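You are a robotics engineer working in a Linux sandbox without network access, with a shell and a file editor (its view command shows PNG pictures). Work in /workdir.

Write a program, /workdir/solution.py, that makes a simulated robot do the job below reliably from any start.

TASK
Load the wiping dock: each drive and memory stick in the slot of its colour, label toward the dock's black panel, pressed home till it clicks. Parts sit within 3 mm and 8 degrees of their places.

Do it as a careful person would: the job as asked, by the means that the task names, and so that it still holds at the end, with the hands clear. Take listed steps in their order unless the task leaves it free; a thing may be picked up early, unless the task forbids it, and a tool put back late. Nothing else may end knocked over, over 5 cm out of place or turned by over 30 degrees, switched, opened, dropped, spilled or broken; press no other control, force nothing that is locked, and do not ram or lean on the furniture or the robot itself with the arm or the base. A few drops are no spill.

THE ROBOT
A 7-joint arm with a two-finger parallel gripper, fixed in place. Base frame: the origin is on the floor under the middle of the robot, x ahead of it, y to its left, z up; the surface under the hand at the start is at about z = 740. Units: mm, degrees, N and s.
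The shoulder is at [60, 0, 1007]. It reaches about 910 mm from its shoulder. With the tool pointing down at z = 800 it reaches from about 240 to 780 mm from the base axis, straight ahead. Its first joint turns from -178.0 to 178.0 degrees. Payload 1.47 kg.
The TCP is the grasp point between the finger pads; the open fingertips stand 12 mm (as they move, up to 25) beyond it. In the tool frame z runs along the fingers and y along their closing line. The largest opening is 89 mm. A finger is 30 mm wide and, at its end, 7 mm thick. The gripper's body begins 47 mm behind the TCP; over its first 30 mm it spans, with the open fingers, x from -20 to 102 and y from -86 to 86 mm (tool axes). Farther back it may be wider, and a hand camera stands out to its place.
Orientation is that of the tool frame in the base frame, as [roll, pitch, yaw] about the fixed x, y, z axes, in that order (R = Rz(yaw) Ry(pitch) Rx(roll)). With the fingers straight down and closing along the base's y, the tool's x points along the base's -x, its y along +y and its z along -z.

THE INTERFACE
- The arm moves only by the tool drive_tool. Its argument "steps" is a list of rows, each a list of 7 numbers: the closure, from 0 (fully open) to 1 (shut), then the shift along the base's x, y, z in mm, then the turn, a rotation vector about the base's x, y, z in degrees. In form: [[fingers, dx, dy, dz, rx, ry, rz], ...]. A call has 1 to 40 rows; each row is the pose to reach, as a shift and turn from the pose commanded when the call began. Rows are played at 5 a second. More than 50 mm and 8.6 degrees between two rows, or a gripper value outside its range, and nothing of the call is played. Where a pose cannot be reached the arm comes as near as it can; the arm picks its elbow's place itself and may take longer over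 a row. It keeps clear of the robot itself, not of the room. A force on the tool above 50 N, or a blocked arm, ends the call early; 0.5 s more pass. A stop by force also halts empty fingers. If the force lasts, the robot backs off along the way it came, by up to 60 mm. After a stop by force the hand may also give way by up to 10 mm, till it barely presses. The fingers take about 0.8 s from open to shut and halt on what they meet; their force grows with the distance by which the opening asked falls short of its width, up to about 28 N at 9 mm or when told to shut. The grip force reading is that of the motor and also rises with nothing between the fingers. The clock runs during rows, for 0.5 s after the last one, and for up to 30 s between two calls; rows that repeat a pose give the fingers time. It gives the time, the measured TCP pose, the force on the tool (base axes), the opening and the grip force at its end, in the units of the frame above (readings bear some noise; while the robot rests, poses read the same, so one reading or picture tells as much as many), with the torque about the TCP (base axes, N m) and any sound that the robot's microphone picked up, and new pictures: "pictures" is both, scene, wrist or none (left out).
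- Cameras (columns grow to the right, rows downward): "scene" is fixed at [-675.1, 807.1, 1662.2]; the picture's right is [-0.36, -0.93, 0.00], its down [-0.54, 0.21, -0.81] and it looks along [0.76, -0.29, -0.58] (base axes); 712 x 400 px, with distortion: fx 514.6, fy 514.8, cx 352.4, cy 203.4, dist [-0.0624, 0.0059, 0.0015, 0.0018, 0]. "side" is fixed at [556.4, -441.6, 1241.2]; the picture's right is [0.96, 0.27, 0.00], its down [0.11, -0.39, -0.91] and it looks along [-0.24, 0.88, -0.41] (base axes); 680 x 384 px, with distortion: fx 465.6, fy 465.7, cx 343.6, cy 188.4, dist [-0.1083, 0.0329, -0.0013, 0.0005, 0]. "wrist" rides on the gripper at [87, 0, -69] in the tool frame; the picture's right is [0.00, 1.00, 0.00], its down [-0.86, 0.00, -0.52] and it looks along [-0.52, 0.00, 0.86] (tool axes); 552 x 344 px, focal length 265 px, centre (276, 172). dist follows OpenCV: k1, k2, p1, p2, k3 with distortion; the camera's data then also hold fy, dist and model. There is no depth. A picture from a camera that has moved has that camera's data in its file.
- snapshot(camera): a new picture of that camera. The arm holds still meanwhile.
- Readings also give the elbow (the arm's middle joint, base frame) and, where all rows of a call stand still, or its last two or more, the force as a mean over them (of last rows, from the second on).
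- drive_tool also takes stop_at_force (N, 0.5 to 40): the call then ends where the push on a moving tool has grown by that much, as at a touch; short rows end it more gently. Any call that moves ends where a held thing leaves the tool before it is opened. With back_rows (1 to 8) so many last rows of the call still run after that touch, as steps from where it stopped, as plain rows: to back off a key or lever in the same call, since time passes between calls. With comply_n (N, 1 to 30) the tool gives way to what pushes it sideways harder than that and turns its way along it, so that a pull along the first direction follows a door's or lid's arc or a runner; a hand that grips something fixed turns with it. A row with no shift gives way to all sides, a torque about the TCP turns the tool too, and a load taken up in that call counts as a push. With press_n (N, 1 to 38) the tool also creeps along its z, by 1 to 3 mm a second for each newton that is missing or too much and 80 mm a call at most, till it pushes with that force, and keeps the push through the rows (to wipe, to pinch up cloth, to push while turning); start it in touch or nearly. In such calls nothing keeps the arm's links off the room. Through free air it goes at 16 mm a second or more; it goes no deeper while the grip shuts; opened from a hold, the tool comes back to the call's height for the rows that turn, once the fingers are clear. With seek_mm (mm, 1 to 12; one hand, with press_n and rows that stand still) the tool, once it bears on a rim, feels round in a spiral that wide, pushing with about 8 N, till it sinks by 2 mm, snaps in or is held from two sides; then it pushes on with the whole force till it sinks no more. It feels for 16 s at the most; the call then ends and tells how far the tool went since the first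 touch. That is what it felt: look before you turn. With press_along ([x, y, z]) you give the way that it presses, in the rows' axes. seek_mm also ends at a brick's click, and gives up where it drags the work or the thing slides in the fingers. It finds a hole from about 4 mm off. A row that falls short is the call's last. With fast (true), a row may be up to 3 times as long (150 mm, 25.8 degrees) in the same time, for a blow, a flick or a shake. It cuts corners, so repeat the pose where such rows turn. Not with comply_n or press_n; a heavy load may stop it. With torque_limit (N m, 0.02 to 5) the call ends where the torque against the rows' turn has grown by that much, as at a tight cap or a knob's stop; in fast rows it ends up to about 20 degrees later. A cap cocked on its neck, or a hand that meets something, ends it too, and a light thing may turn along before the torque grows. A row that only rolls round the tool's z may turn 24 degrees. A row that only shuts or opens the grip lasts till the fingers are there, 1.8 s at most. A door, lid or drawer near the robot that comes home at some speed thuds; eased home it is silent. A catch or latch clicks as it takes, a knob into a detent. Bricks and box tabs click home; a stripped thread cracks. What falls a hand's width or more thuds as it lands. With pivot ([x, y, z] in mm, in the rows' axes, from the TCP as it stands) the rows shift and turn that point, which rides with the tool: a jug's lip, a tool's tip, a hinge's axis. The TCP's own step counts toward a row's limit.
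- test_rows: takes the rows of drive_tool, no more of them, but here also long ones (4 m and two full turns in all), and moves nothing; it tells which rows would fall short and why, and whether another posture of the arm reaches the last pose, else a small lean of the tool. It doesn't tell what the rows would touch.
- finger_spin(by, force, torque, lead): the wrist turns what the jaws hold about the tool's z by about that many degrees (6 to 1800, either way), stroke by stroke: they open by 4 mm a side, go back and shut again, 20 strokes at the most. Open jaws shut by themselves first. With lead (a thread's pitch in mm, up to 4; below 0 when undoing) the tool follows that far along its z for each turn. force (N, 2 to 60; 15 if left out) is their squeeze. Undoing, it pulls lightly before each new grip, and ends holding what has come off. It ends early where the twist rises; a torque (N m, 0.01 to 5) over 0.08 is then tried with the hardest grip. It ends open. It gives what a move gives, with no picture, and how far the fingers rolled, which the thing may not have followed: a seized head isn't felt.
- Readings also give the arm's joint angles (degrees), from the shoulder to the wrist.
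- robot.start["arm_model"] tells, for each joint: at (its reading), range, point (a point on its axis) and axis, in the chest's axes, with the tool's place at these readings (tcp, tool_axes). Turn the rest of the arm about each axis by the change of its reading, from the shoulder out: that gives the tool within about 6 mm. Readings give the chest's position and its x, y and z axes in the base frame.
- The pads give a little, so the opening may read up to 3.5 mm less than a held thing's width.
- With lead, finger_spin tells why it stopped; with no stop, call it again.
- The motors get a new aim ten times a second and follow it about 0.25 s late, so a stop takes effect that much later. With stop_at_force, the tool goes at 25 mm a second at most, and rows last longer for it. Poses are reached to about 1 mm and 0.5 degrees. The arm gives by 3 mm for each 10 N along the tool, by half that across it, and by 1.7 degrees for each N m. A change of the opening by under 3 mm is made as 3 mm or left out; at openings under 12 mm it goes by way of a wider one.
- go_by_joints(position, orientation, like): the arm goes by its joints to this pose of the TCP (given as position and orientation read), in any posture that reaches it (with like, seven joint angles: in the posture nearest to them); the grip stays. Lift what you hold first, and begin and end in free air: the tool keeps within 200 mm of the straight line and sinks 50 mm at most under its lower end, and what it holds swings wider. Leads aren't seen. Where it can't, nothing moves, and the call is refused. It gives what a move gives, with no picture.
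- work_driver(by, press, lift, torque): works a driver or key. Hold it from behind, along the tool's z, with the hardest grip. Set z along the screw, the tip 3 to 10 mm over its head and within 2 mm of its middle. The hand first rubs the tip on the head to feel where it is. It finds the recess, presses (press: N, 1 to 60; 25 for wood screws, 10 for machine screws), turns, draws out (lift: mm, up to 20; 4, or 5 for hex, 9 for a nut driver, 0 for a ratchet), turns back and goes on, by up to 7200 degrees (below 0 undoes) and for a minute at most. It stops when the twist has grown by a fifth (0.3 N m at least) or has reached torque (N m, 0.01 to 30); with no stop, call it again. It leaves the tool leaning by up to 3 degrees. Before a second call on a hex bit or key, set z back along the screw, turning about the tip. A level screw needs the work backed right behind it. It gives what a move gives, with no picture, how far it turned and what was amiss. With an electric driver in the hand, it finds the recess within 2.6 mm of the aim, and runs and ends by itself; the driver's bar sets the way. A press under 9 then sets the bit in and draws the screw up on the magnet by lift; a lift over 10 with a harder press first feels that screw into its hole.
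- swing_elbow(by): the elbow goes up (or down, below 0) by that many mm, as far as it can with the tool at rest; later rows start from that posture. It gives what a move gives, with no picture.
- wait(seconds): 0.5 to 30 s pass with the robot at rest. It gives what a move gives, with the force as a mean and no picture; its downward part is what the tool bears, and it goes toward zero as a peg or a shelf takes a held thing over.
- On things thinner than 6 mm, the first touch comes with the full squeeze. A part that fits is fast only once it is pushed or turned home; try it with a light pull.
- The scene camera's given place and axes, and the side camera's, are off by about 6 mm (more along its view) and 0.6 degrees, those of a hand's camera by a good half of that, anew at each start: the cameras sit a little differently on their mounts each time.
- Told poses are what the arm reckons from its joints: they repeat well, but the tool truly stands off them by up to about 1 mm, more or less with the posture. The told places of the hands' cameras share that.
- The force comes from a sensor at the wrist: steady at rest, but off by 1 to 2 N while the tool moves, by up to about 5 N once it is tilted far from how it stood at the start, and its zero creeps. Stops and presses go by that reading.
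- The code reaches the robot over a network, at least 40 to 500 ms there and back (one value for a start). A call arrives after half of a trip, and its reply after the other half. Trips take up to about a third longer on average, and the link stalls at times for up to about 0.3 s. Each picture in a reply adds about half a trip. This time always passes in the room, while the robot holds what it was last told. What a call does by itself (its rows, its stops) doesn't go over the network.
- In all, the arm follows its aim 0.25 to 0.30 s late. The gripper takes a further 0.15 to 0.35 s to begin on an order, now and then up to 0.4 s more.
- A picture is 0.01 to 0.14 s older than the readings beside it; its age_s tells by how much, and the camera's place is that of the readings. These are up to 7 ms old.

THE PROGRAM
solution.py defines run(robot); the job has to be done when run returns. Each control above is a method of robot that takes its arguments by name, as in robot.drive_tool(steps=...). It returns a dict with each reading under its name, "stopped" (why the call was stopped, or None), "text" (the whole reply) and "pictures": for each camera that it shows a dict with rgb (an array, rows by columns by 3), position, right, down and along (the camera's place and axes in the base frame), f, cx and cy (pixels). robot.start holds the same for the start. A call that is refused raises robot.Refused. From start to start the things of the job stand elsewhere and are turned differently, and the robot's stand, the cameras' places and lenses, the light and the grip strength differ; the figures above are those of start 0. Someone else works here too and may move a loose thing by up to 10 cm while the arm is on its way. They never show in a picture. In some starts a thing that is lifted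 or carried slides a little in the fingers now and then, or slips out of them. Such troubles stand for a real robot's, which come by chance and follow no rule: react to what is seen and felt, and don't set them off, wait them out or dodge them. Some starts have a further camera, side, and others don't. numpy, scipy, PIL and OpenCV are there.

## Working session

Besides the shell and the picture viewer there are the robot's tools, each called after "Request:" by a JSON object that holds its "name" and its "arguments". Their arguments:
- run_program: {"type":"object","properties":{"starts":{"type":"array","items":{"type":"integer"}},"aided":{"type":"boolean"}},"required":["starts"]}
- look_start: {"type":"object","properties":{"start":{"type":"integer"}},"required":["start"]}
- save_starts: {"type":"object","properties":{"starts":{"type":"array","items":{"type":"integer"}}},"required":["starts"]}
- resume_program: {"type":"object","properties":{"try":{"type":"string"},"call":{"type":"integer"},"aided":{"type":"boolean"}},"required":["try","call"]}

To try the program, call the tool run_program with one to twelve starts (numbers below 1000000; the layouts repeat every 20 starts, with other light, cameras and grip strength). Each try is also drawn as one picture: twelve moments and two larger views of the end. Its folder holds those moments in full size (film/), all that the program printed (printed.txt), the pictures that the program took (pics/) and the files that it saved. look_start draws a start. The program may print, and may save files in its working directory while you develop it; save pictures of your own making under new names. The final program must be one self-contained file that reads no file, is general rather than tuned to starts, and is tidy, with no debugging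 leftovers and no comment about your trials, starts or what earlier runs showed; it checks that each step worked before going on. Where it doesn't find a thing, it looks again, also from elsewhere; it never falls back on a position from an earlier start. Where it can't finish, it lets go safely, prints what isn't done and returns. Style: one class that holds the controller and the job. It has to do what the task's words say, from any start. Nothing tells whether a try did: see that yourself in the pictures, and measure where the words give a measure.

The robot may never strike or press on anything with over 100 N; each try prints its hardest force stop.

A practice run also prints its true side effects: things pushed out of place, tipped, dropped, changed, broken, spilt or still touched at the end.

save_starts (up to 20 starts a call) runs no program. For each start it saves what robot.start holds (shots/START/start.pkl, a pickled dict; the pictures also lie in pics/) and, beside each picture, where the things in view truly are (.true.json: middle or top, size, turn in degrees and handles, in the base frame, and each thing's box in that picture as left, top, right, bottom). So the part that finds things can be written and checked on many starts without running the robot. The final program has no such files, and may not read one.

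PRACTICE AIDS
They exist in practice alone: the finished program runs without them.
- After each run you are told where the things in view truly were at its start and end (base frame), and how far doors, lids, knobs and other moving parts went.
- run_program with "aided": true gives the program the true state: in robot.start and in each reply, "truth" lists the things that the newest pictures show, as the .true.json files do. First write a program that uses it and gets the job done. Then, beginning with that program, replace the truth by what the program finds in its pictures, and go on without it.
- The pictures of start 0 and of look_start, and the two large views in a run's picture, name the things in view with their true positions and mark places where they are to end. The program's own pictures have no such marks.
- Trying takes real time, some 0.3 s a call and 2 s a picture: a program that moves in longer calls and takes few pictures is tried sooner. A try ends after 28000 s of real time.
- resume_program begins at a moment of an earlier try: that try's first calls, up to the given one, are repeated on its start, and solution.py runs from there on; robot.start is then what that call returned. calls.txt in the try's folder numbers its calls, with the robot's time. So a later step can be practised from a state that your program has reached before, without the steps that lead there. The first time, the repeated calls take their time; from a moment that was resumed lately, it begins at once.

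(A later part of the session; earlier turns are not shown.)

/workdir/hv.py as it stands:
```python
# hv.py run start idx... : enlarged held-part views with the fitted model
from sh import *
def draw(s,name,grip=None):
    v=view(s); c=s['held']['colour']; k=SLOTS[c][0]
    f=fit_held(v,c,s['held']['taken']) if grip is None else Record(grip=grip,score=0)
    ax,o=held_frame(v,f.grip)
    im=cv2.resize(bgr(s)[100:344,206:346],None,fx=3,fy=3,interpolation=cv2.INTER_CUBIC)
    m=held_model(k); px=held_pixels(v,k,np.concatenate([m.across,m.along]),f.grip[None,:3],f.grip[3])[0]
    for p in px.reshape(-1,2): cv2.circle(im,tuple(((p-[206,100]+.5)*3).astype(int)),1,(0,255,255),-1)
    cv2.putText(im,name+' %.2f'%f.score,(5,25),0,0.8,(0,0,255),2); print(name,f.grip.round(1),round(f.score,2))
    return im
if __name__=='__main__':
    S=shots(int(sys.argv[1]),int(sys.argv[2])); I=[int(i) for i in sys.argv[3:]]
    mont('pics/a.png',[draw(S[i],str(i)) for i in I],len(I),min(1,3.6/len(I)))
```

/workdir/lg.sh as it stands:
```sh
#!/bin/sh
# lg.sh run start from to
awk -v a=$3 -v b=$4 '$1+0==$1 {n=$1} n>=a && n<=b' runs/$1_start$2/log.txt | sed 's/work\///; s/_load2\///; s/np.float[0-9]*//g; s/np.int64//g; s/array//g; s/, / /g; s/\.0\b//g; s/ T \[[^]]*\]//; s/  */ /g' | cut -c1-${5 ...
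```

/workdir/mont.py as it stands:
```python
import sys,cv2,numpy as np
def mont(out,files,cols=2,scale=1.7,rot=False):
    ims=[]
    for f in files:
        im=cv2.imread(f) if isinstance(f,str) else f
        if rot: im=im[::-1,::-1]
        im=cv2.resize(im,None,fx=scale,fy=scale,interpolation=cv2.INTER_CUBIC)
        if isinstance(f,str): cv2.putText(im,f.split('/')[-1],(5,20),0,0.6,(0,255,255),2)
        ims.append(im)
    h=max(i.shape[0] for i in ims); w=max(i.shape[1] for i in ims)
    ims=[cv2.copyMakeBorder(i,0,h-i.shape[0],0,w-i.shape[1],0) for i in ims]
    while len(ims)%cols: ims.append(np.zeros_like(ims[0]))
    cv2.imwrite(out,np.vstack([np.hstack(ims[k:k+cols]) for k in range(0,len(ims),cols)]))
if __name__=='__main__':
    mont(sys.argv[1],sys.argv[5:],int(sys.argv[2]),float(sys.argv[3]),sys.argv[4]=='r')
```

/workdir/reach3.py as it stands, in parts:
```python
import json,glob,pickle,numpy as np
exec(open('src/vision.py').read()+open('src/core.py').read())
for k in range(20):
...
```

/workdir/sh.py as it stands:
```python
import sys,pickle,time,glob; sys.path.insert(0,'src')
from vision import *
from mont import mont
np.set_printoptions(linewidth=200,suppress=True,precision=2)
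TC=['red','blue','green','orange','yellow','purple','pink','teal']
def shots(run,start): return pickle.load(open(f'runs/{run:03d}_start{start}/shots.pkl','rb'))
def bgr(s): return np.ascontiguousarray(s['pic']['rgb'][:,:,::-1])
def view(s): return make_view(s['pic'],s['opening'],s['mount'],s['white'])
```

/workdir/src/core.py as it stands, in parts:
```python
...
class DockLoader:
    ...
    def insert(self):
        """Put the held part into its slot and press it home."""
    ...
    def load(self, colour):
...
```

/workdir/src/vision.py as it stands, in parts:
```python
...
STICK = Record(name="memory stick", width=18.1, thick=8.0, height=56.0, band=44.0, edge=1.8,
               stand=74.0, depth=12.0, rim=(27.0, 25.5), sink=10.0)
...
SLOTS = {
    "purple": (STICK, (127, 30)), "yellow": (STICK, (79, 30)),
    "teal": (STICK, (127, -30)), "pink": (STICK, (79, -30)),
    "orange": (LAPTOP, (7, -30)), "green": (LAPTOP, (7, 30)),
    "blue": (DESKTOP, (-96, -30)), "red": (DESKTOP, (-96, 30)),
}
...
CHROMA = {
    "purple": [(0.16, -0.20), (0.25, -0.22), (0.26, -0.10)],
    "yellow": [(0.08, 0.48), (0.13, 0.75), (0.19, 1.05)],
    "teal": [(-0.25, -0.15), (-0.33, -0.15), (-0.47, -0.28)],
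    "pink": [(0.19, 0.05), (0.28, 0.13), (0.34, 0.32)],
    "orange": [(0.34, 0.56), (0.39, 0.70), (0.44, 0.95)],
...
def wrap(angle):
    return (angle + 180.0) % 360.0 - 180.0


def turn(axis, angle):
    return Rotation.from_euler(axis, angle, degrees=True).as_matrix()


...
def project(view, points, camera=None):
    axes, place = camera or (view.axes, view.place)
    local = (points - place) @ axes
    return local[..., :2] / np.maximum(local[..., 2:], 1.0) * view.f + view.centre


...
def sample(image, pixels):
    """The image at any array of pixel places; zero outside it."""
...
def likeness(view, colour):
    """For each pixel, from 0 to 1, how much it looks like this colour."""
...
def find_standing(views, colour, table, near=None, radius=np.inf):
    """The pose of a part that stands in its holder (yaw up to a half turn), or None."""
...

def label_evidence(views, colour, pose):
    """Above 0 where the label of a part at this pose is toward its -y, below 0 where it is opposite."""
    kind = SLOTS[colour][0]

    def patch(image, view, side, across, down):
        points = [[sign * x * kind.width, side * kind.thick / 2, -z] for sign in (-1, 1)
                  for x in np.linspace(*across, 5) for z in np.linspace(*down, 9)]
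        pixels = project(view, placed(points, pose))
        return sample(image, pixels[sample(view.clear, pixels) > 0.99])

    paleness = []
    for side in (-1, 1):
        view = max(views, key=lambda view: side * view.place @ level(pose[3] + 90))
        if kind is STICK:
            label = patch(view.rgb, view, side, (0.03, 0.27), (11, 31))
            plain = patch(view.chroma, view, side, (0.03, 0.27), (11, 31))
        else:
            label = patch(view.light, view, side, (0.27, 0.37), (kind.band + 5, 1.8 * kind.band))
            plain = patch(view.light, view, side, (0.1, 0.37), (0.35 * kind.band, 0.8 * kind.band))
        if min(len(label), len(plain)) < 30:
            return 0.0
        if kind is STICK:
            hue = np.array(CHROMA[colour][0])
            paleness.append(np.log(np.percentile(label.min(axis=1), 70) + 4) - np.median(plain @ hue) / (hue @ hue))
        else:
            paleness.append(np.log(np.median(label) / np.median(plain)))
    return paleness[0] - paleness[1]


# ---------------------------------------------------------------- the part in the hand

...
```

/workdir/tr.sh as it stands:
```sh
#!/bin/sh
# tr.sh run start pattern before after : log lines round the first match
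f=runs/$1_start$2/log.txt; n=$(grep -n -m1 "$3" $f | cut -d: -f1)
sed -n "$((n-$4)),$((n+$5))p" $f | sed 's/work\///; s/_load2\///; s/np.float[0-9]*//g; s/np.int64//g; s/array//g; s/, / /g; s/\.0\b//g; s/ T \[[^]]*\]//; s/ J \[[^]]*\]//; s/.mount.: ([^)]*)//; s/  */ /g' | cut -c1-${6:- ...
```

View /workdir/pics/a.png

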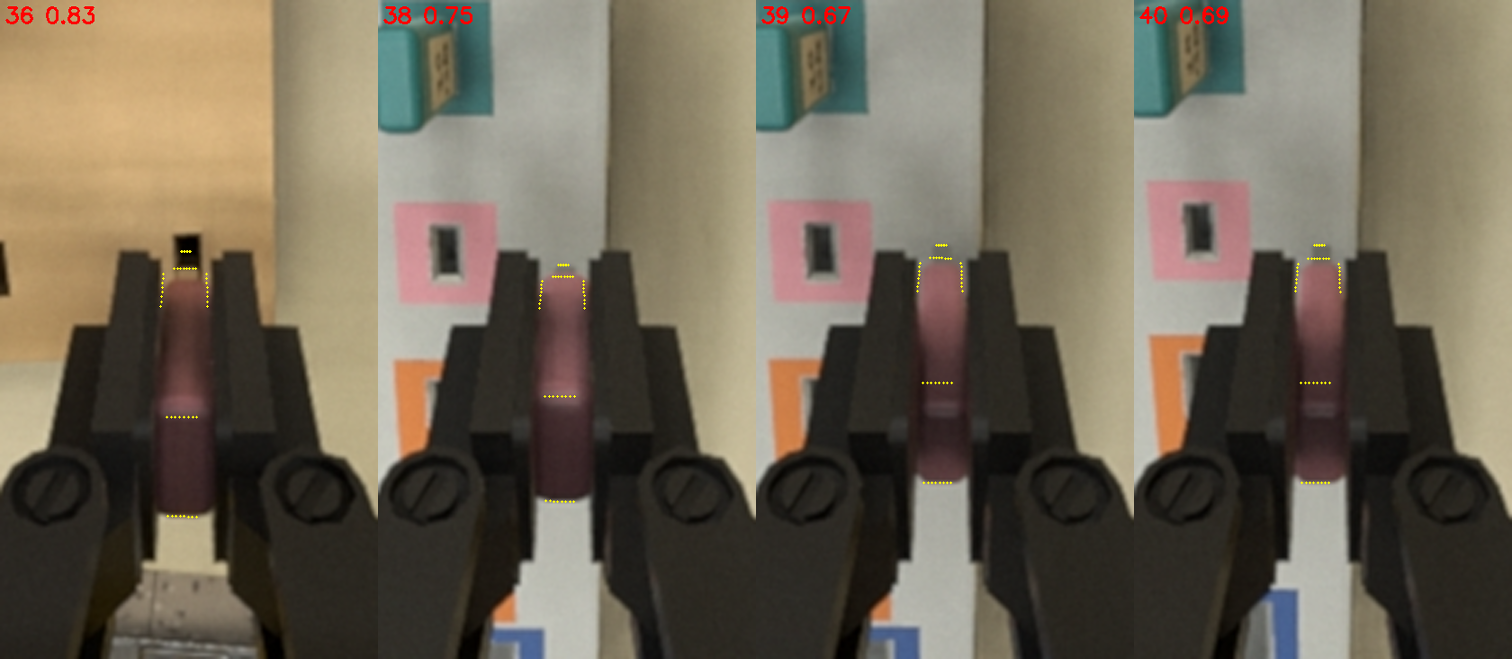

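```bash
cd /workdir && ./tr.sh 012 13 "TROUBLE red" 16 14 175; echo; grep -n "=====\|TROUBLE" runs/012_start11/log.txt | head; ./tr.sh 012 11 "===== yellow" 0 130 150 | grep -v "ease_off\|insert/move\|fit_dock" | sed -n 12,75p
```

```text
448 700.7 lift/move 2 [35.6 741.7 914.7] [179.8 -14.5 80.4] F [-0.3 1.9 3.1] op 26.1 28.1 
449 706.9 carry/move 20 [31 717.5 1025.4] [179.7 -14.2 80.4] F [-0.1 -0.7 -4.8] op 26.1 27.7 
450 711.8 carry/move 20 [56.3 676.5 1063.7] [179.6 -13.9 41.5] F [0.1 -0.2 -4.1] op 26.1 27.5 
451 716.5 carry/move 20 [83.7 608.9 1064.1] [179.8 -13.9 -18.2] F [0.6 -0.7 -4.7] op 26.1 28.1 
452 721.4 carry/move 20 [135.3 569.8 1063.7] [-180 -13.8 -59.4] F [0.3 -0.2 -4.2] op 26.1 28.3 
453 SNAP 69 carry/measure_grip [([132 576 982] -60 11 [900 1064])]
 > fit_held ['red'] {'grip': ([ 0.57 -0.05 -12.77 10.69]) 'score': (0.53)} 1.3s
 > fit_dock [] {'pose': ([280.77 456.1 801.86 -59.36]) 'support': (67) 'in_view': (94)} 0.1s
454 728.5 carry/move 20 [236.9 566 1046.2] [-180 -13.8 -59.4] F [0.2 -0.4 -4.5] op 26.1 27.8 
455 733.9 carry/move 20 [282.8 568.2 966.2] [-180 -13.9 -59.4] F [0.3 -0.2 -4.7] op 26.1 28.3 
456 735.1 carry/move 2 [283.7 569.1 966] [180 -13.7 -59.3] F [0.5 -2.3 3.7] op 26.1 27.8 
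457 736.2 insert/move 2 [283.7 569.2 966] [-179.9 -13.7 -59.4] F [0.4 -4.7 11.5] op 26.1 28.2 
458 SNAP 70 insert/measure_grip [([280 575 884] -60 11 [802 966])]
 > fit_held ['red'] {'grip': ([ 0.61 -0.09 -12.69 10.82]) 'score': (0.55)} 0.9s
 > fit_dock [] {'pose': ([280.41 455.93 801.86 -59.24]) 'support': (92) 'in_view': (132)} 0.1s
459 739.3 insert/enter/move 7 [273.6 562.6 965.6] [-177.2 -12.9 -60.6] F [0.6 0.2 -2.4] op 26.1 27.6 stopped in row 6: the force on the tool changed by as much as was asked; t
TROUBLE red the hand was stopped on its way
460 740.4 recover/move 2 [273.4 562.5 980.6] [-177.2 -13.3 -60.6] F [0.1 -0.6 -4.5] op 26.1 27.6 
461 746.1 recover/put_back/carry/move 20 [239.3 565.9 1067.1] [-177.2 -13.3 -60.6] F [0.4 -0.7 -4.6] op 26.1 28.2 
462 751.4 recover/put_back/carry/move 20 [185.2 604.8 1026.4] [-177.9 -13.6 -36.7] F [0 -0.6 -4.9] op 26.1 28 
463 756.5 recover/put_back/carry/move 20 [170.8 639.7 959.5] [-178.5 -13.7 1] F [0 -0.6 -4.8] op 26.1 27.9 
464 758.8 recover/put_back/carry/move 8 [160.8 647.8 960] [-178.5 -13.9 21.9] F [0.2 -0.8 -4.4] op 26.1 28.5 
465 SNAP 71 recover/put_back/carry/measure_grip [([155 646 875] 22 12 [792 958])]
 > fit_held ['red'] {'grip': ([ 3.29 -0.59 -0.7 9.33]) 'score': (0.53)} 1.1s
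 > fit_dock [] {'pose': ([280.08 456.2 801.86 -59.27]) 'support': (153) 'in_view': (161)} 0.1s
466 765 recover/put_back/carry/move 20 [115.8 681.1 959.8] [-179 -13.7 79.3] F [0.1 -0.2 -4.4] op 26.1 27.7 
467 770.5 recover/put_back/carry/move 20 [35 741.1 939.8] [-179.8 -13.7 79.7] F [-0.4 -0.5 -4.5] op 26.1 27.9 
468 771.9 recover/put_back/carry/move 3 [35.5 741 927.8] [-179.8 -13.7 79.7] F [-0.1 -0.2 -4.4] op 26.1 28.5 
469 SNAP 72 recover/put_back/measure_grip [([35 733 843] 79 12 [760 925])]
 > fit_held ['red'] {'grip': ([ 3.37 -0.47 -0.53 9.27]) 'score': (0.55)} 0.7s
470 774.1 recover/put_back/enter/move 3 [36.4 742.9 936.9] [179.7 -9.5 80] F [0 -0.3 -4.6] op 26.1 28.2 

34:===== purple
105:===== yellow
279:TROUBLE yellow it does not go into its slot
346:===== yellow
419:===== teal
473:===== pink
529:===== green
592:===== orange
654:===== blue
720:===== red
82 150.5 pick/move 8 [538.3 175.9 858.7] [-179.9 -14.2 33.1] F [-0.6 0.5 0.2] op 28 0 
83 SNAP 21 pick 
84 151.9 pick/move 2 [538.8 176.1 847.9] [179.7 -13.9 32.7] F [-0.6 0.5 0.2] op 28 0 
85 154.5 pick/move 9 [539 176 804.3] [-179.8 -14.3 33.1] F [-0.5 0.3 0.3] op 28 0.1 
86 156.4 pick/take/set_opening 3 [539 175.9 804.3] [-179.8 -14.3 33.1] F [-0.5 0.3 0.3] op 8.8 28.1 
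87 158.4 lift/move 6 [539.1 175.3 830.4] [-179.9 -13.7 32.5] F [-0.4 0.1 -0.2] op 8.8 27.6 
88 SNAP 22 lift/measure_grip [([539 176 812] -147 0 [784 840])]
 > fit_held ['yellow'] {'grip': ([-0.56 -0.19 -9.09 8.32]) 'score': (0.84)} 0.4s
89 160.1 lift/move 2 [539.1 175.4 830.5] [-179.9 -13.7 32.5] F [-0.5 0.1 -0.1] op 8.8 27.9 
90 165.8 carry/move 20 [523.4 223.6 885.7] [-180 -13.7 44.1] F [-0.4 0.1 0] op 8.8 27.9 
91 170.5 carry/move 20 [508.1 267.3 873.1] [-180 -13.8 104.1] F [-0.7 0.4 0.1] op 8.8 28.1 
92 173.8 carry/move 13 [498.9 293.9 873.4] [-180 -13.9 139.4] F [-0.5 0.2 0.1] op 8.8 27.8 
93 SNAP 23 carry/measure_grip [([499 294 855] -41 0 [827 883])]
 > fit_held ['yellow'] {'grip': ([-0.83 -0.61 -9.88 14.44]) 'score': (0.74)} 0.6s
94 180.4 carry/move 20 [463.4 404.3 872.3] [179.9 -13.9 139.9] F [-0.7 0.3 0] op 8.8 27.9 
95 182.7 carry/move 7 [452.4 437.3 872.7] [-179.8 -14.4 139.8] F [-0.5 0.3 0] op 8.8 28 
97 SNAP 24 insert/measure_grip [([455 435 831] -41 0 [803 859])]
 > fit_held ['yellow'] {'grip': ([-2.57 0.35 7.58 20.33]) 'score': (0.75)} 0.5s
98 186.9 insert/enter/move 7 [471.7 457.4 885.3] [-179.8 -20.2 139.6] F [-0.7 0.2 -0.1] op 8.8 28 
99 187.8 insert/enter/push 1 [471.8 457.5 881.8] [-179.8 -20.2 139.6] F [-0.4 0.3 0.2] op 8.8 27.8 
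100 188.7 insert/enter/push 1 [472 457.7 878.8] [-179.8 -20.2 139.6] F [-0.5 0.4 0.2] op 8.8 28 
101 189.7 insert/enter/push 1 [472.1 457.7 875.6] [-179.8 -20.2 139.6] F [-0.4 0.3 0.2] op 8.8 28.1 
102 190.6 insert/enter/push 1 [472 457.5 872.5] [-179.8 -20.2 139.6] F [-0.4 0.2 0.2] op 8.8 27.6 
103 191.5 insert/enter/push 1 [472.1 458.1 871] [-180 -20.1 139.7] F [1 1.4 1.7] op 8.8 28.2 
104 192.4 insert/enter/push 1 [471.8 458.8 869.1] [179.9 -20.3 139.7] F [-0.1 1.9 3.6] op 8.8 28.1 
105 193.2 insert/enter/push 1 [471.7 459 866.1] [-179.9 -20.2 139.7] F [-1 0.1 5.2] op 8.8 28.1 
106 194.1 insert/enter/push 1 [471.8 459.1 865.6] [-179.8 -20.3 139.6] F [-1.7 -0.7 8] op 8.8 28.3 
107 195 insert/enter/push 1 [471.8 459 865.3] [180 -20.3 139.7] F [-2 -0.1 9.7] op 8.8 27.6 
108 195.9 insert/enter/push 1 [471.9 459 865] [180 -20.4 139.7] F [-2.3 -0.3 11.1] op 8.8 28.2 
111 198.8 insert/enter/move 2 [471.2 458.3 884.1] [-180 -20.3 139.6] F [-0.3 0.3 0] op 9.2 27.9 
113 SNAP 25 insert/measure_grip [([453 435 848] -40 6 [819 877])]
 > fit_held ['yellow'] {'grip': ([-1.5 0.57 8.52 18.11]) 'score': (0.78)} 0.3s
114 203.8 insert/enter/move 6 [470.5 458.4 885.8] [-179.9 -18.3 139.2] F [-0.5 0.3 0.1] op 8.8 28.3 
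115 204.8 insert/enter/push 1 [470.4 458.4 882.5] [-179.8 -18.3 139.2] F [-0.4 0.4 0.1] op 8.8 27.8 
116 205.7 insert/enter/push 1 [470.2 458.2 879.6] [-179.8 -18.3 139.1] F [-0.5 0.4 -0.1] op 8.8 27.8 
117 206.6 insert/enter/push 1 [470.3 458.3 876.5] [-179.8 -18.3 139.1] F [-0.3 0.5 0.1] op 8.8 28.1 
118 207.5 insert/enter/push 1 [470.5 458.2 873.4] [-179.8 -18.3 139.2] F [-0.3 0.4 0] op 8.8 27.6 
119 208.4 insert/enter/push 1 [470.5 458.6 871.3] [-179.9 -18.3 139.2] F [-0.6 0.4 1.3] op 8.8 27.8 
120 209.3 insert/enter/push 1 [470.3 460 870.3] [-180 -18.4 139.3] F [-1 1.7 3.8] op 8.8 28.1 
121 210.2 insert/enter/push 1 [470.3 460 868.6] [179.9 -18.4 139.3] F [-1.6 0.6 6.1] op 8.8 28.1 
122 211.1 insert/enter/push 1 [470.1 460 865.8] [179.9 -18.5 139.3] F [-1.7 0.7 6.6] op 8.8 28.2 
123 212 insert/enter/push 1 [470.2 460.2 865.4] [180 -18.5 139.3] F [-2.4 -0.4 10] op 8.8 28.3 
124 212.9 insert/enter/push 1 [470.1 460.3 865] [179.9 -18.4 139.3] F [-1.6 -0.7 10.9] op 8.8 28.1 
125 213.8 insert/enter/push 1 [470 460.1 864.9] [179.7 -18.4 139.4] F [-1.8 0.4 11.1] op 8.8 28 
128 216.7 insert/enter/move 2 [469.4 458.8 883.3] [-179.9 -18.1 139.2] F [-0.4 0.6 -0.2] op 9.2 27.7 
130 SNAP 26 insert/measure_grip [([452 435 848] -41 4 [820 877])]
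 > fit_held ['yellow'] {'grip': ([-1.17 0.54 8.85 17.77]) 'score': (0.79)} 0.4s
131 221.6 insert/enter/move 7 [471.6 457.3 886.5] [179.9 -17.7 139.4] F [-0.4 0.4 0] op 9.2 28.1 
132 222.5 insert/enter/push 1 [472.4 457.2 883.5] [179.9 -17.7 139.4] F [-0.5 0.3 -0.1] op 9.2 27.9 
133 223.4 insert/enter/push 1 [472.2 457.3 880.5] [179.9 -17.7 139.4] F [-0.3 0.3 0] op 8.8 27.8 
134 224.3 insert/enter/push 1 [472.4 457.4 877.4] [179.9 -17.7 139.4] F [-0.4 0.4 -0.3] op 8.8 28.2 
135 225.2 insert/enter/push 1 [472.3 457.2 874.3] [179.9 -17.7 139.4] F [0 0.5 0] op 8.8 27.4 
136 226.1 insert/enter/push 1 [472.5 457.3 872.5] [179.9 -17.7 139.4] F [-0.4 0.4 2.1] op 8.8 28 
137 227 insert/enter/push 1 [472.6 457.5 872.4] [179.9 -17.7 139.4] F [-1.6 -0.5 7] op 8.8 28.3 
138 227.9 insert/enter/push 1 [472.5 457.5 872.4] [179.6 -17.6 139.5] F [-1.3 -0.1 10] op 8.8 28.3 
139 228.8 insert/enter/push 1 [472.5 457.5 872.4] [179.6 -17.6 139.5] F [-1.7 -0.6 11.5] op 8.8 27.4 
143 232.6 insert/enter/move 2 [471.7 456.8 891.2] [179.9 -17.7 139.4] F [-0.2 0.6 -0.1] op 8.8 27.9 
145 SNAP 27 insert/measure_grip [([453 435 849] -40 3 [821 878])]
 > fit_held ['yellow'] {'grip': ([-1.4 0.37 8.49 17.85]) 'score': (0.78)} 0.6s
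146 237.7 insert/enter/move 7 [468.5 460.2 885.9] [179.9 -17.7 139.4] F [-0.4 0.4 -0.3] op 8.8 27.7 
147 238.8 insert/enter/push 1 [468.6 460.3 882.9] [180 -17.7 139.4] F [-0.3 0.7 -0.2] op 8.8 27.8 
148 239.7 insert/enter/push 1 [468.6 460.3 879.8] [179.9 -17.7 139.4] F [-0.2 0.7 0.2] op 8.8 27.7 
149 240.6 insert/enter/push 1 [468.8 460.1 876.9] [179.9 -17.7 139.4] F [-0.2 0.6 0] op 8.8 27.8 
150 241.5 insert/enter/push 1 [468.7 460.3 873.6] [180 -17.7 139.4] F [-0.4 0.6 -0.1] op 8.8 27.8 
```

```bash
cd /workdir && sed -i 's/\[100:344,206:346\]/[40:344,206:346]/; s/p-\[206,100\]/p-[206,40]/' hv.py && python hv.py 12 13 68 69 70 71 73; ./lg.sh 012 13 440 449 170;  ./lg.sh 012 13 470 500 150 | grep -v "ease_off"
```

```text
68 [  0.4  -0.1 -13.6  10.8] 0.57
69 [  0.6  -0.1 -12.8  10.7] 0.53
70 [  0.6  -0.1 -12.7  10.8] 0.55
71 [ 3.3 -0.6 -0.7  9.3] 0.53
440 SNAP 66 pick 
441 690 pick/move 6 [35.4 739.8 942.3] [179.6 -13.9 79.9] F [0.1 0.4 0.5] op 45.6 0 J [88 10 -12 18] 
442 SNAP 67 pick 
443 691.4 pick/move 2 [35.4 741.4 932.3] [-179.8 -13.8 79.8] F [0.1 -0.1 0.4] op 45.6 0 J [89 8 -10 17] 
444 694.5 pick/move 11 [35.8 741 875.6] [-179.8 -14.3 79.8] F [0.1 0.1 0.4] op 45.6 0 J [88 8 -11 18] 
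445 696.3 pick/take/set_opening 3 [35.8 741.1 875.8] [-179.8 -14.3 79.8] F [-0.2 0.1 0.3] op 26.1 27.7 J [88 8 -11 18] 
446 698.6 lift/move 7 [35.6 742.1 914.7] [179.6 -14.5 80.4] F [-0.5 -0.1 1.7] op 26.1 7 J [89 8 -11 17] 
447 SNAP 68 lift/measure_grip [([36 735 832] 80 12 [750 915])]
 > fit_held ['red'] {'grip': ([ 0.35 -0.05 -13.63 10.77]) 'score': (0.57)} 0.8s
448 700.7 lift/move 2 [35.6 741.7 914.7] [179.8 -14.5 80.4] F [-0.3 1.9 3.1] op 26.1 28.1 J [89 8 -11 17] 
449 706.9 carry/move 20 [31 717.5 1025.4] [179.7 -14.2 80.4] F [-0.1 -0.7 -4.8] op 26.1 27.7 J [89 9 -10 16] 
470 774.1 recover/put_back/enter/move 3 [36.4 742.9 936.9] [179.7 -9.5 80] F [0 -0.3 -4.6] op 26.1 28.2 J [91 8 -10 14] 
471 775.2 recover/put_back/enter/push 1 [36.7 743.8 933.9] [179.8 -9.5 80] F [0.3 -1.4 -3.6] op 26.1 28.1 J [91 7 -9 14] 
472 776 recover/put_back/enter/push 1 [36.8 743.8 933.9] [179.8 -9.6 80] F [0.9 0.9 1.6] op 26.1 27.4 J [91 7 -8 14] 
475 778.8 recover/put_back/enter/move 2 [36.7 743.5 934] [179.7 -9.5 80.1] F [0.2 0 -4.4] op 26.1 28.1 J [91 6 -8 14] ['out of reach approached as far
476 780 recover/put_down 25 [36.6 742.9 933.7] [179.8 -9.4 80.1] F [0.3 -0.3 -1.7] op 26.1 27.7 J [91 6 -8 14] stopped in row 3: the force on the tool
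477 781.6 recover/put_down/let_go/set_opening 3 [36.6 742.8 933.6] [179.8 -9.4 80.1] F [0.1 -0.1 0] op 35.7 0.1 J [91 6 -8 14] 
478 782.7 recover/put_down/let_go/move 12 [36.8 742 940.5] [179.8 -9.5 80.1] F [0.3 -0.2 0.3] op 35.7 0 J [92 5 -7 14] ['out of reach approached as fa
479 784.8 recover/move 7 [39.3 665 1084.9] [179.8 -9.4 80.1] F [0 0 0] op 35.7 0 J [91 3 -4 13] 
===== red
480 786.7 retrieve/look_for_fallen/set_opening 3 [39.4 665.1 1084.6] [179.8 -9.4 80.1] F [0 -0.1 0] op 88.8 0 J [91 3 -4 13] 
481 788.4 retrieve/look_for_fallen/move 5 [37.7 721 1085] [179.8 -20.1 91.7] F [0.1 -0.1 0.5] op 88.8 0.1 J [89 6 -4 2] 
482 791.9 retrieve/look_for_fallen/move 13 [36.9 733 1018.8] [-179.6 -20 91.5] F [-0.1 -0.3 0.5] op 88.8 0.1 J [88 6 -4 2] 
483 SNAP 73 retrieve/look_for_fallen 
484 797.5 retrieve/look_for_fallen/move 20 [-72.3 689.3 1019.1] [-180 -30.6 91.9] F [0 -0.1 0.7] op 88.8 0 J [97 5 -12 17] 
485 798.3 retrieve/look_for_fallen/move 1 [-72.1 689.4 1019.1] [-180 -30.6 91.9] F [-0.1 0 0.7] op 88.8 0 J [97 6 -12 17] 
486 SNAP 74 retrieve/look_for_fallen 
487 804 retrieve/look_for_fallen/move 20 [18.3 612.2 1018.8] [179.7 -38.2 92.3] F [-0.1 0 1.1] op 88.8 0 J [88 6 -6 6] 
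488 806.1 retrieve/look_for_fallen/move 6 [40.9 592.9 1019.1] [179.6 -40.3 92.1] F [-0.2 -0.1 0.8] op 88.8 0.1 J [86 6 -1 1] 
489 SNAP 75 retrieve/look_for_fallen 
490 811.8 retrieve/look_for_fallen/move 20 [127.1 676.1 1018.8] [-180 -33 92] F [-0.3 -0.2 0.8] op 88.8 0.1 J [83 0 9 -15] 
491 813.8 retrieve/look_for_fallen/move 6 [148.2 696.4 1018.5] [-179.9 -31.1 91.8] F [-0.3 -0.2 0.7] op 88.8 0.1 J [82 0 9 -16] 
492 SNAP 76 retrieve/look_for_fallen 
493 815.5 retrieve/look_for_fallen/move 4 [148.2 696.5 1085.1] [-180 -31.1 91.8] F [-0.1 -0.2 0.7] op 88.8 0 J [81 0 7 -14] 
 > fit_dock [] {'pose': ([280.41 455.93 801.86 -59.24]) 'support': 0 'in_view': (1)} 0.2s
 > fit_dock [] {'pose': ([280.41 455.93 801.86 -59.24]) 'support': 0 'in_view': (7)} 0.1s
 > fit_dock [] {'pose': ([280.41 455.93 801.86 -59.24]) 'support': 0 'in_view': (3)} 0.1s
 > fit_dock [] {'pose': ([280.04 456.51 801.86 -59.23]) 'support': (61) 'in_view': (68)} 0.1s
 > find_fallen ['red'] {'axes': ([[ 0.15 -0.99 0.04],
 [ 0.97 0.16 0.2 ],
 [-0.2 0.01 0.98]]) 'middle': ([ 38.54 762.5 883.87]) 'share': (0.91) 'quality': (1.04)} 1.7s
494 819.5 retrieve/grasp/move 7 [67 715.3 1084.3] [180 -15.2 83.5] F [0.2 0 0.2] op 88.8 0.1 J [90 -2 0 6] ['out of reach approached as far as the arm
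495 821.8 retrieve/grasp/set_opening 3 [67.3 715.1 1084.4] [-179.9 -15.2 83.5] F [0.1 -0.1 0.3] op 37.5 0.1 J [90 -2 0 6] 
496 823 retrieve/grasp/move 3 [40.4 720.6 1085.3] [-179.7 -20.1 81.3] F [0 0 0.3] op 37.5 0 J [95 -5 0 10] 
497 828.5 retrieve/grasp/move 20 [38.5 762.6 975.8] [-179.6 -20.3 80.9] F [0.1 -0.3 0.7] op 37.5 0 J [94 -4 -1 12] 
498 832.7 retrieve/grasp/move 15 [38.8 763.3 892.5] [-179.6 -20.2 80.9] F [0.2 0 0.6] op 37.5 0.1 J [94 -3 -1 12] 
499 833.5 retrieve/grasp/push 1 [38.6 763.7 890.5] [-179.6 -20.2 80.9] F [0.2 -0.2 0.8] op 37.5 0.1 J [94 -3 -1 12] 
500 834.4 retrieve/grasp/push 1 [38.8 763.8 888.9] [-179.6 -20.2 80.9] F [-0.2 -0.1 0.3] op 37.5 0.1 J [94 -3 -1 12] Traceback (most recent call last):
  File "/workdir/hv.py", line 14, in <module>
    mont('pics/a.png',[draw(S[i],str(i)) for i in I],len(I),min(1,3.6/len(I)))
                       ~~~~^^^^^^^^^^^^^
  File "/workdir/hv.py", line 4, in draw
    v=view(s); c=s['held']['colour']; k=SLOTS[c][0]
                 ~~~~~~~~~^^^^^^^^^^
TypeError: 'NoneType' object is not subscriptable
```

View /workdir/pics/a.png

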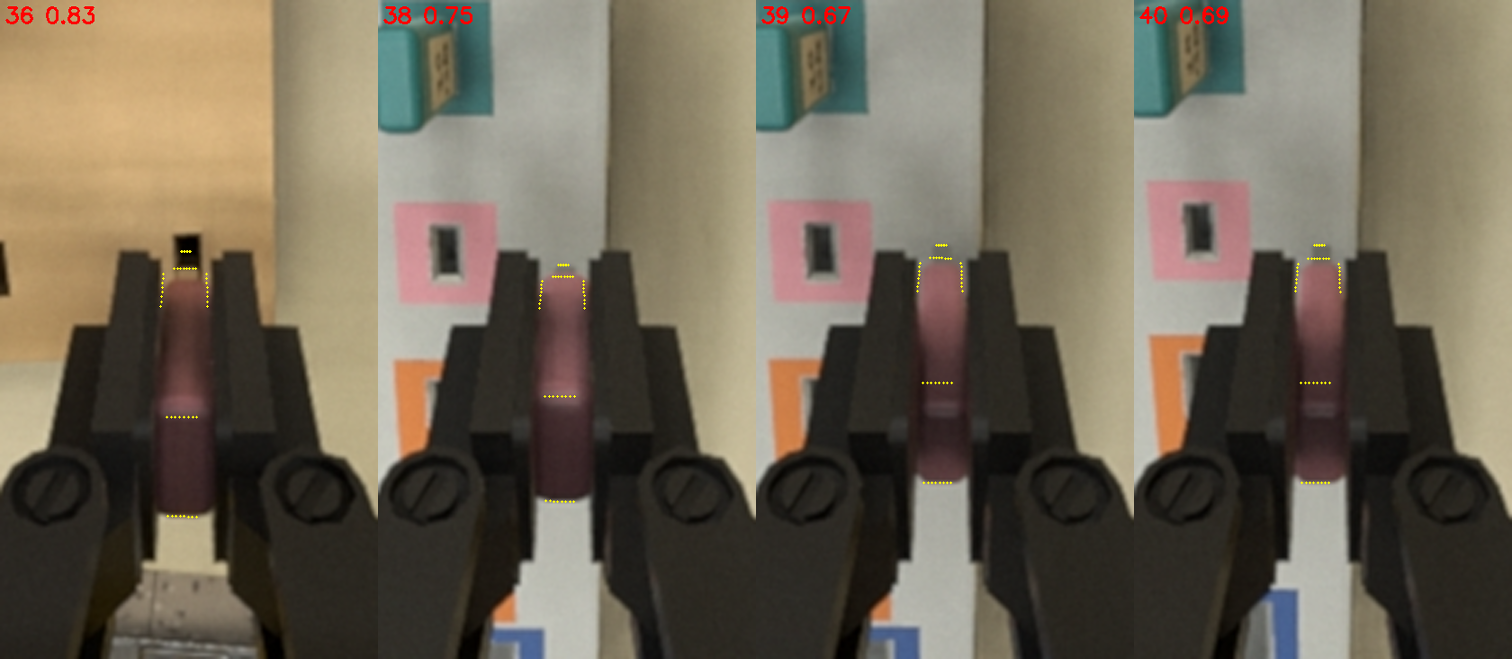

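```bash
cd /workdir && python hv.py 12 13 68 69 70 71
```

```text
68 [  0.4  -0.1 -13.6  10.8] 0.57
69 [  0.6  -0.1 -12.8  10.7] 0.53
70 [  0.6  -0.1 -12.7  10.8] 0.55
71 [ 3.3 -0.6 -0.7  9.3] 0.53
```

View /workdir/pics/a.png

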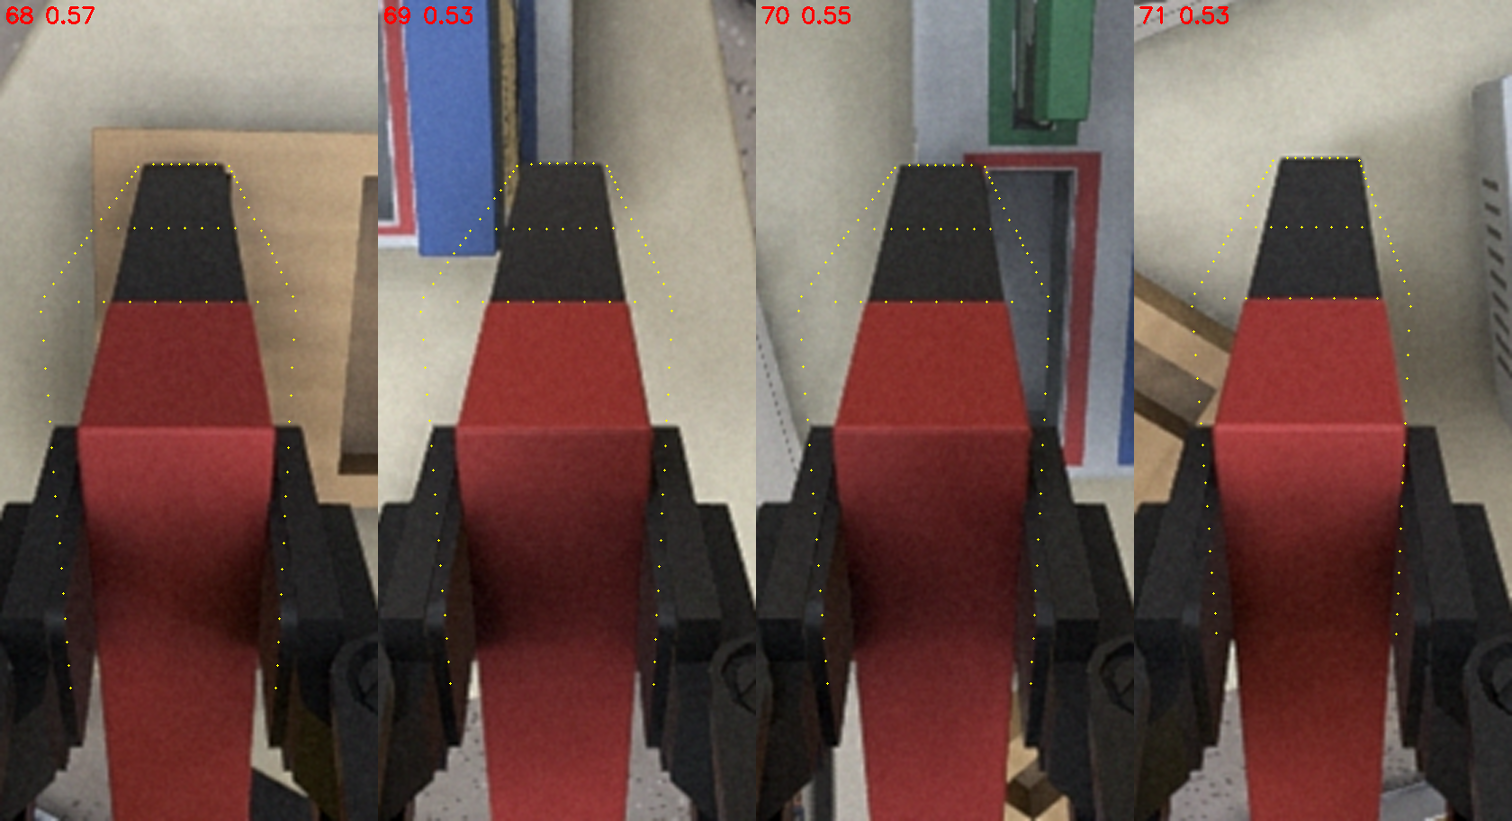

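```bash
cd /workdir && python - <<'EOF'
p='src/vision.py'; s=open(p).read()
a=s.index('def label_evidence'); b=s.index('# ---------------------------------------------------------------- the part in the hand')
s=s[:a]+'''def paleness(view, colour, axes, origin, side):
    """How pale one broad face of a part is where a label would be; None if the view does not show that."""
    kind = SLOTS[colour][0]

    def patch(image, across, down):
        points = np.array([[sign * x * kind.width, side * kind.thick / 2, -z] for sign in (-1, 1)
                           for x in np.linspace(*across, 5) for z in np.linspace(*down, 9)])
        pixels = project(view, points @ axes.T + origin)
        return sample(image, pixels[sample(view.clear, pixels) > 0.99])

    if kind is STICK:
        label, plain = patch(view.rgb, (0.03, 0.27), (11, 31)), patch(view.chroma, (0.03, 0.27), (11, 31))
    else:
        label = patch(view.light, (0.27, 0.37), (kind.band + 5, 1.8 * kind.band))
        plain = patch(view.light, (0.1, 0.37), (0.35 * kind.band, 0.8 * kind.band))
    if min(len(label), len(plain)) < 30 or side * (view.place - origin) @ axes[:, 1] < 50:
        return None
    if kind is STICK:
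        hue = np.array(CHROMA[colour][0])
        return np.log(np.percentile(label.min(axis=1), 70) + 4), - np.median(plain @ hue) / (hue @ hue)
    return np.log(np.median(label) / np.median(plain)), 0


'''+s[a:]
open('/tmp/vision_try.py','w').write(s)
EOF
cat > pale.py <<'EOF'
import sys; sys.path.insert(0,'/tmp')
from sh import *
from vision_try import paleness
from multiprocessing import Pool
def one(d):
    S=pickle.load(open(d+'/shots.pkl','rb')); R=[]
    for i in range(len(S)-2):
        if S[i]['tag'].endswith('locate') and S[i+1]['tag'].endswith('locate') and S[i+2]['tag'].endswith('pick'):
            c=S[i]['colour']; k=SLOTS[c][0]; V=[view(S[i]),view(S[i+1])]; P=S[i+2]['pose']
            f=find_standing(V,c,S[i]['dock'][2]-62,P,70)
            T=[t for t in S[i]['truth'] or [] if f and t['name']==k.name and np.hypot(*(np.array(t['centre'][:2])-f.pose[:2]))<6]
            if not T: continue
            yaw=f.pose[3]+180*(abs(wrap(f.pose[3]-T[0]['yaw']))>90); ax=turn('z',yaw)
            r=[paleness(max(V,key=lambda v:sd*v.place@ax[:,1]),c,ax,f.pose[:3],sd) for sd in(-1,1)]
            if None not in r: R.append((c,*r[0],*r[1]))
    return R
if __name__=='__main__':
    R=sum(Pool(2).map(one,glob.glob('runs/00[89]_*')+glob.glob('runs/012_*')),[])
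    for c in SLOTS:
        A=np.array([r[1:] for r in R if r[0]==c]); print(c,len(A),'label',np.percentile(A[:,0],[0,50,100]),np.percentile(A[:,1],[0,50,100]),'back',np.percentile(A[:,2],[0,50,100]),np.percentile(A[:,3],[0,50,100]))
EOF
OMP_NUM_THREADS=1 python pale.py
```

```text
purple 22 label [4.72 4.93 5.06] [0.06 0.14 0.2 ] back [4.08 4.17 4.38] [-0.65 -0.46 -0.3 ]
yellow 23 label [4.42 4.57 4.81] [-0.46 -0.34 -0.29] back [3.81 3.94 4.11] [-1.82 -1.75 -1.67]
teal 20 label [4.53 4.68 4.94] [0.21 0.29 0.44] back [4.14 4.33 4.49] [-0.74 -0.61 -0.47]
pink 20 label [4.88 5.06 5.25] [-0.56 -0.48 -0.39] back [4.25 4.5  4.76] [-1.87 -1.78 -1.62]
orange 24 label [0.08 0.11 0.13] [0. 0. 0.] back [-1.26 -1.12 -1.09] [0. 0. 0.]
green 21 label [0.62 0.7  0.73] [0. 0. 0.] back [-0.79 -0.67 -0.59] [0. 0. 0.]
blue 20 label [0.56 0.65 0.79] [0. 0. 0.] back [-0.88 -0.79 -0.7 ] [0. 0. 0.]
red 20 label [0.06 0.13 0.38] [0. 0. 0.] back [-0.79 -0.74 -0.43] [0. 0. 0.]
```

```bash
cd /workdir && python - <<'EOF'
p='/tmp/vision_try.py'; s=open(p).read()
s=s.replace("patch(view.rgb, (0.03, 0.27), (11, 31)), patch(view.chroma, (0.03, 0.27), (11, 31))","patch(likeness(view, colour), (0.03, 0.27), (11, 31)), patch(view.chroma, (0.03, 0.27), (11, 31))")
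s=s.replace("return np.log(np.percentile(label.min(axis=1), 70) + 4), - np.median(plain @ hue) / (hue @ hue)","return label.mean(), np.median(np.min([np.linalg.norm(plain-p,axis=1) for a,b in zip(CHROMA[colour],CHROMA[colour][1:]) for p in np.linspace(a,b,8)],axis=0))")
open(p,'w').write(s)
EOF
OMP_NUM_THREADS=1 python pale.py | head -4
```

```text
purple 22 label [0. 0. 0.] [0.27 0.28 0.29] back [0.01 0.1  0.47] [0.09 0.13 0.18]
yellow 23 label [0.01 0.08 0.16] [0.27 0.32 0.35] back [0.96 1.   1.  ] [0.02 0.03 0.05]
teal 20 label [0.   0.   0.01] [0.35 0.38 0.43] back [0.   0.06 0.28] [0.1  0.14 0.18]
pink 20 label [0.05 0.09 0.13] [0.12 0.13 0.13] back [1. 1. 1.] [0.01 0.02 0.02]
```

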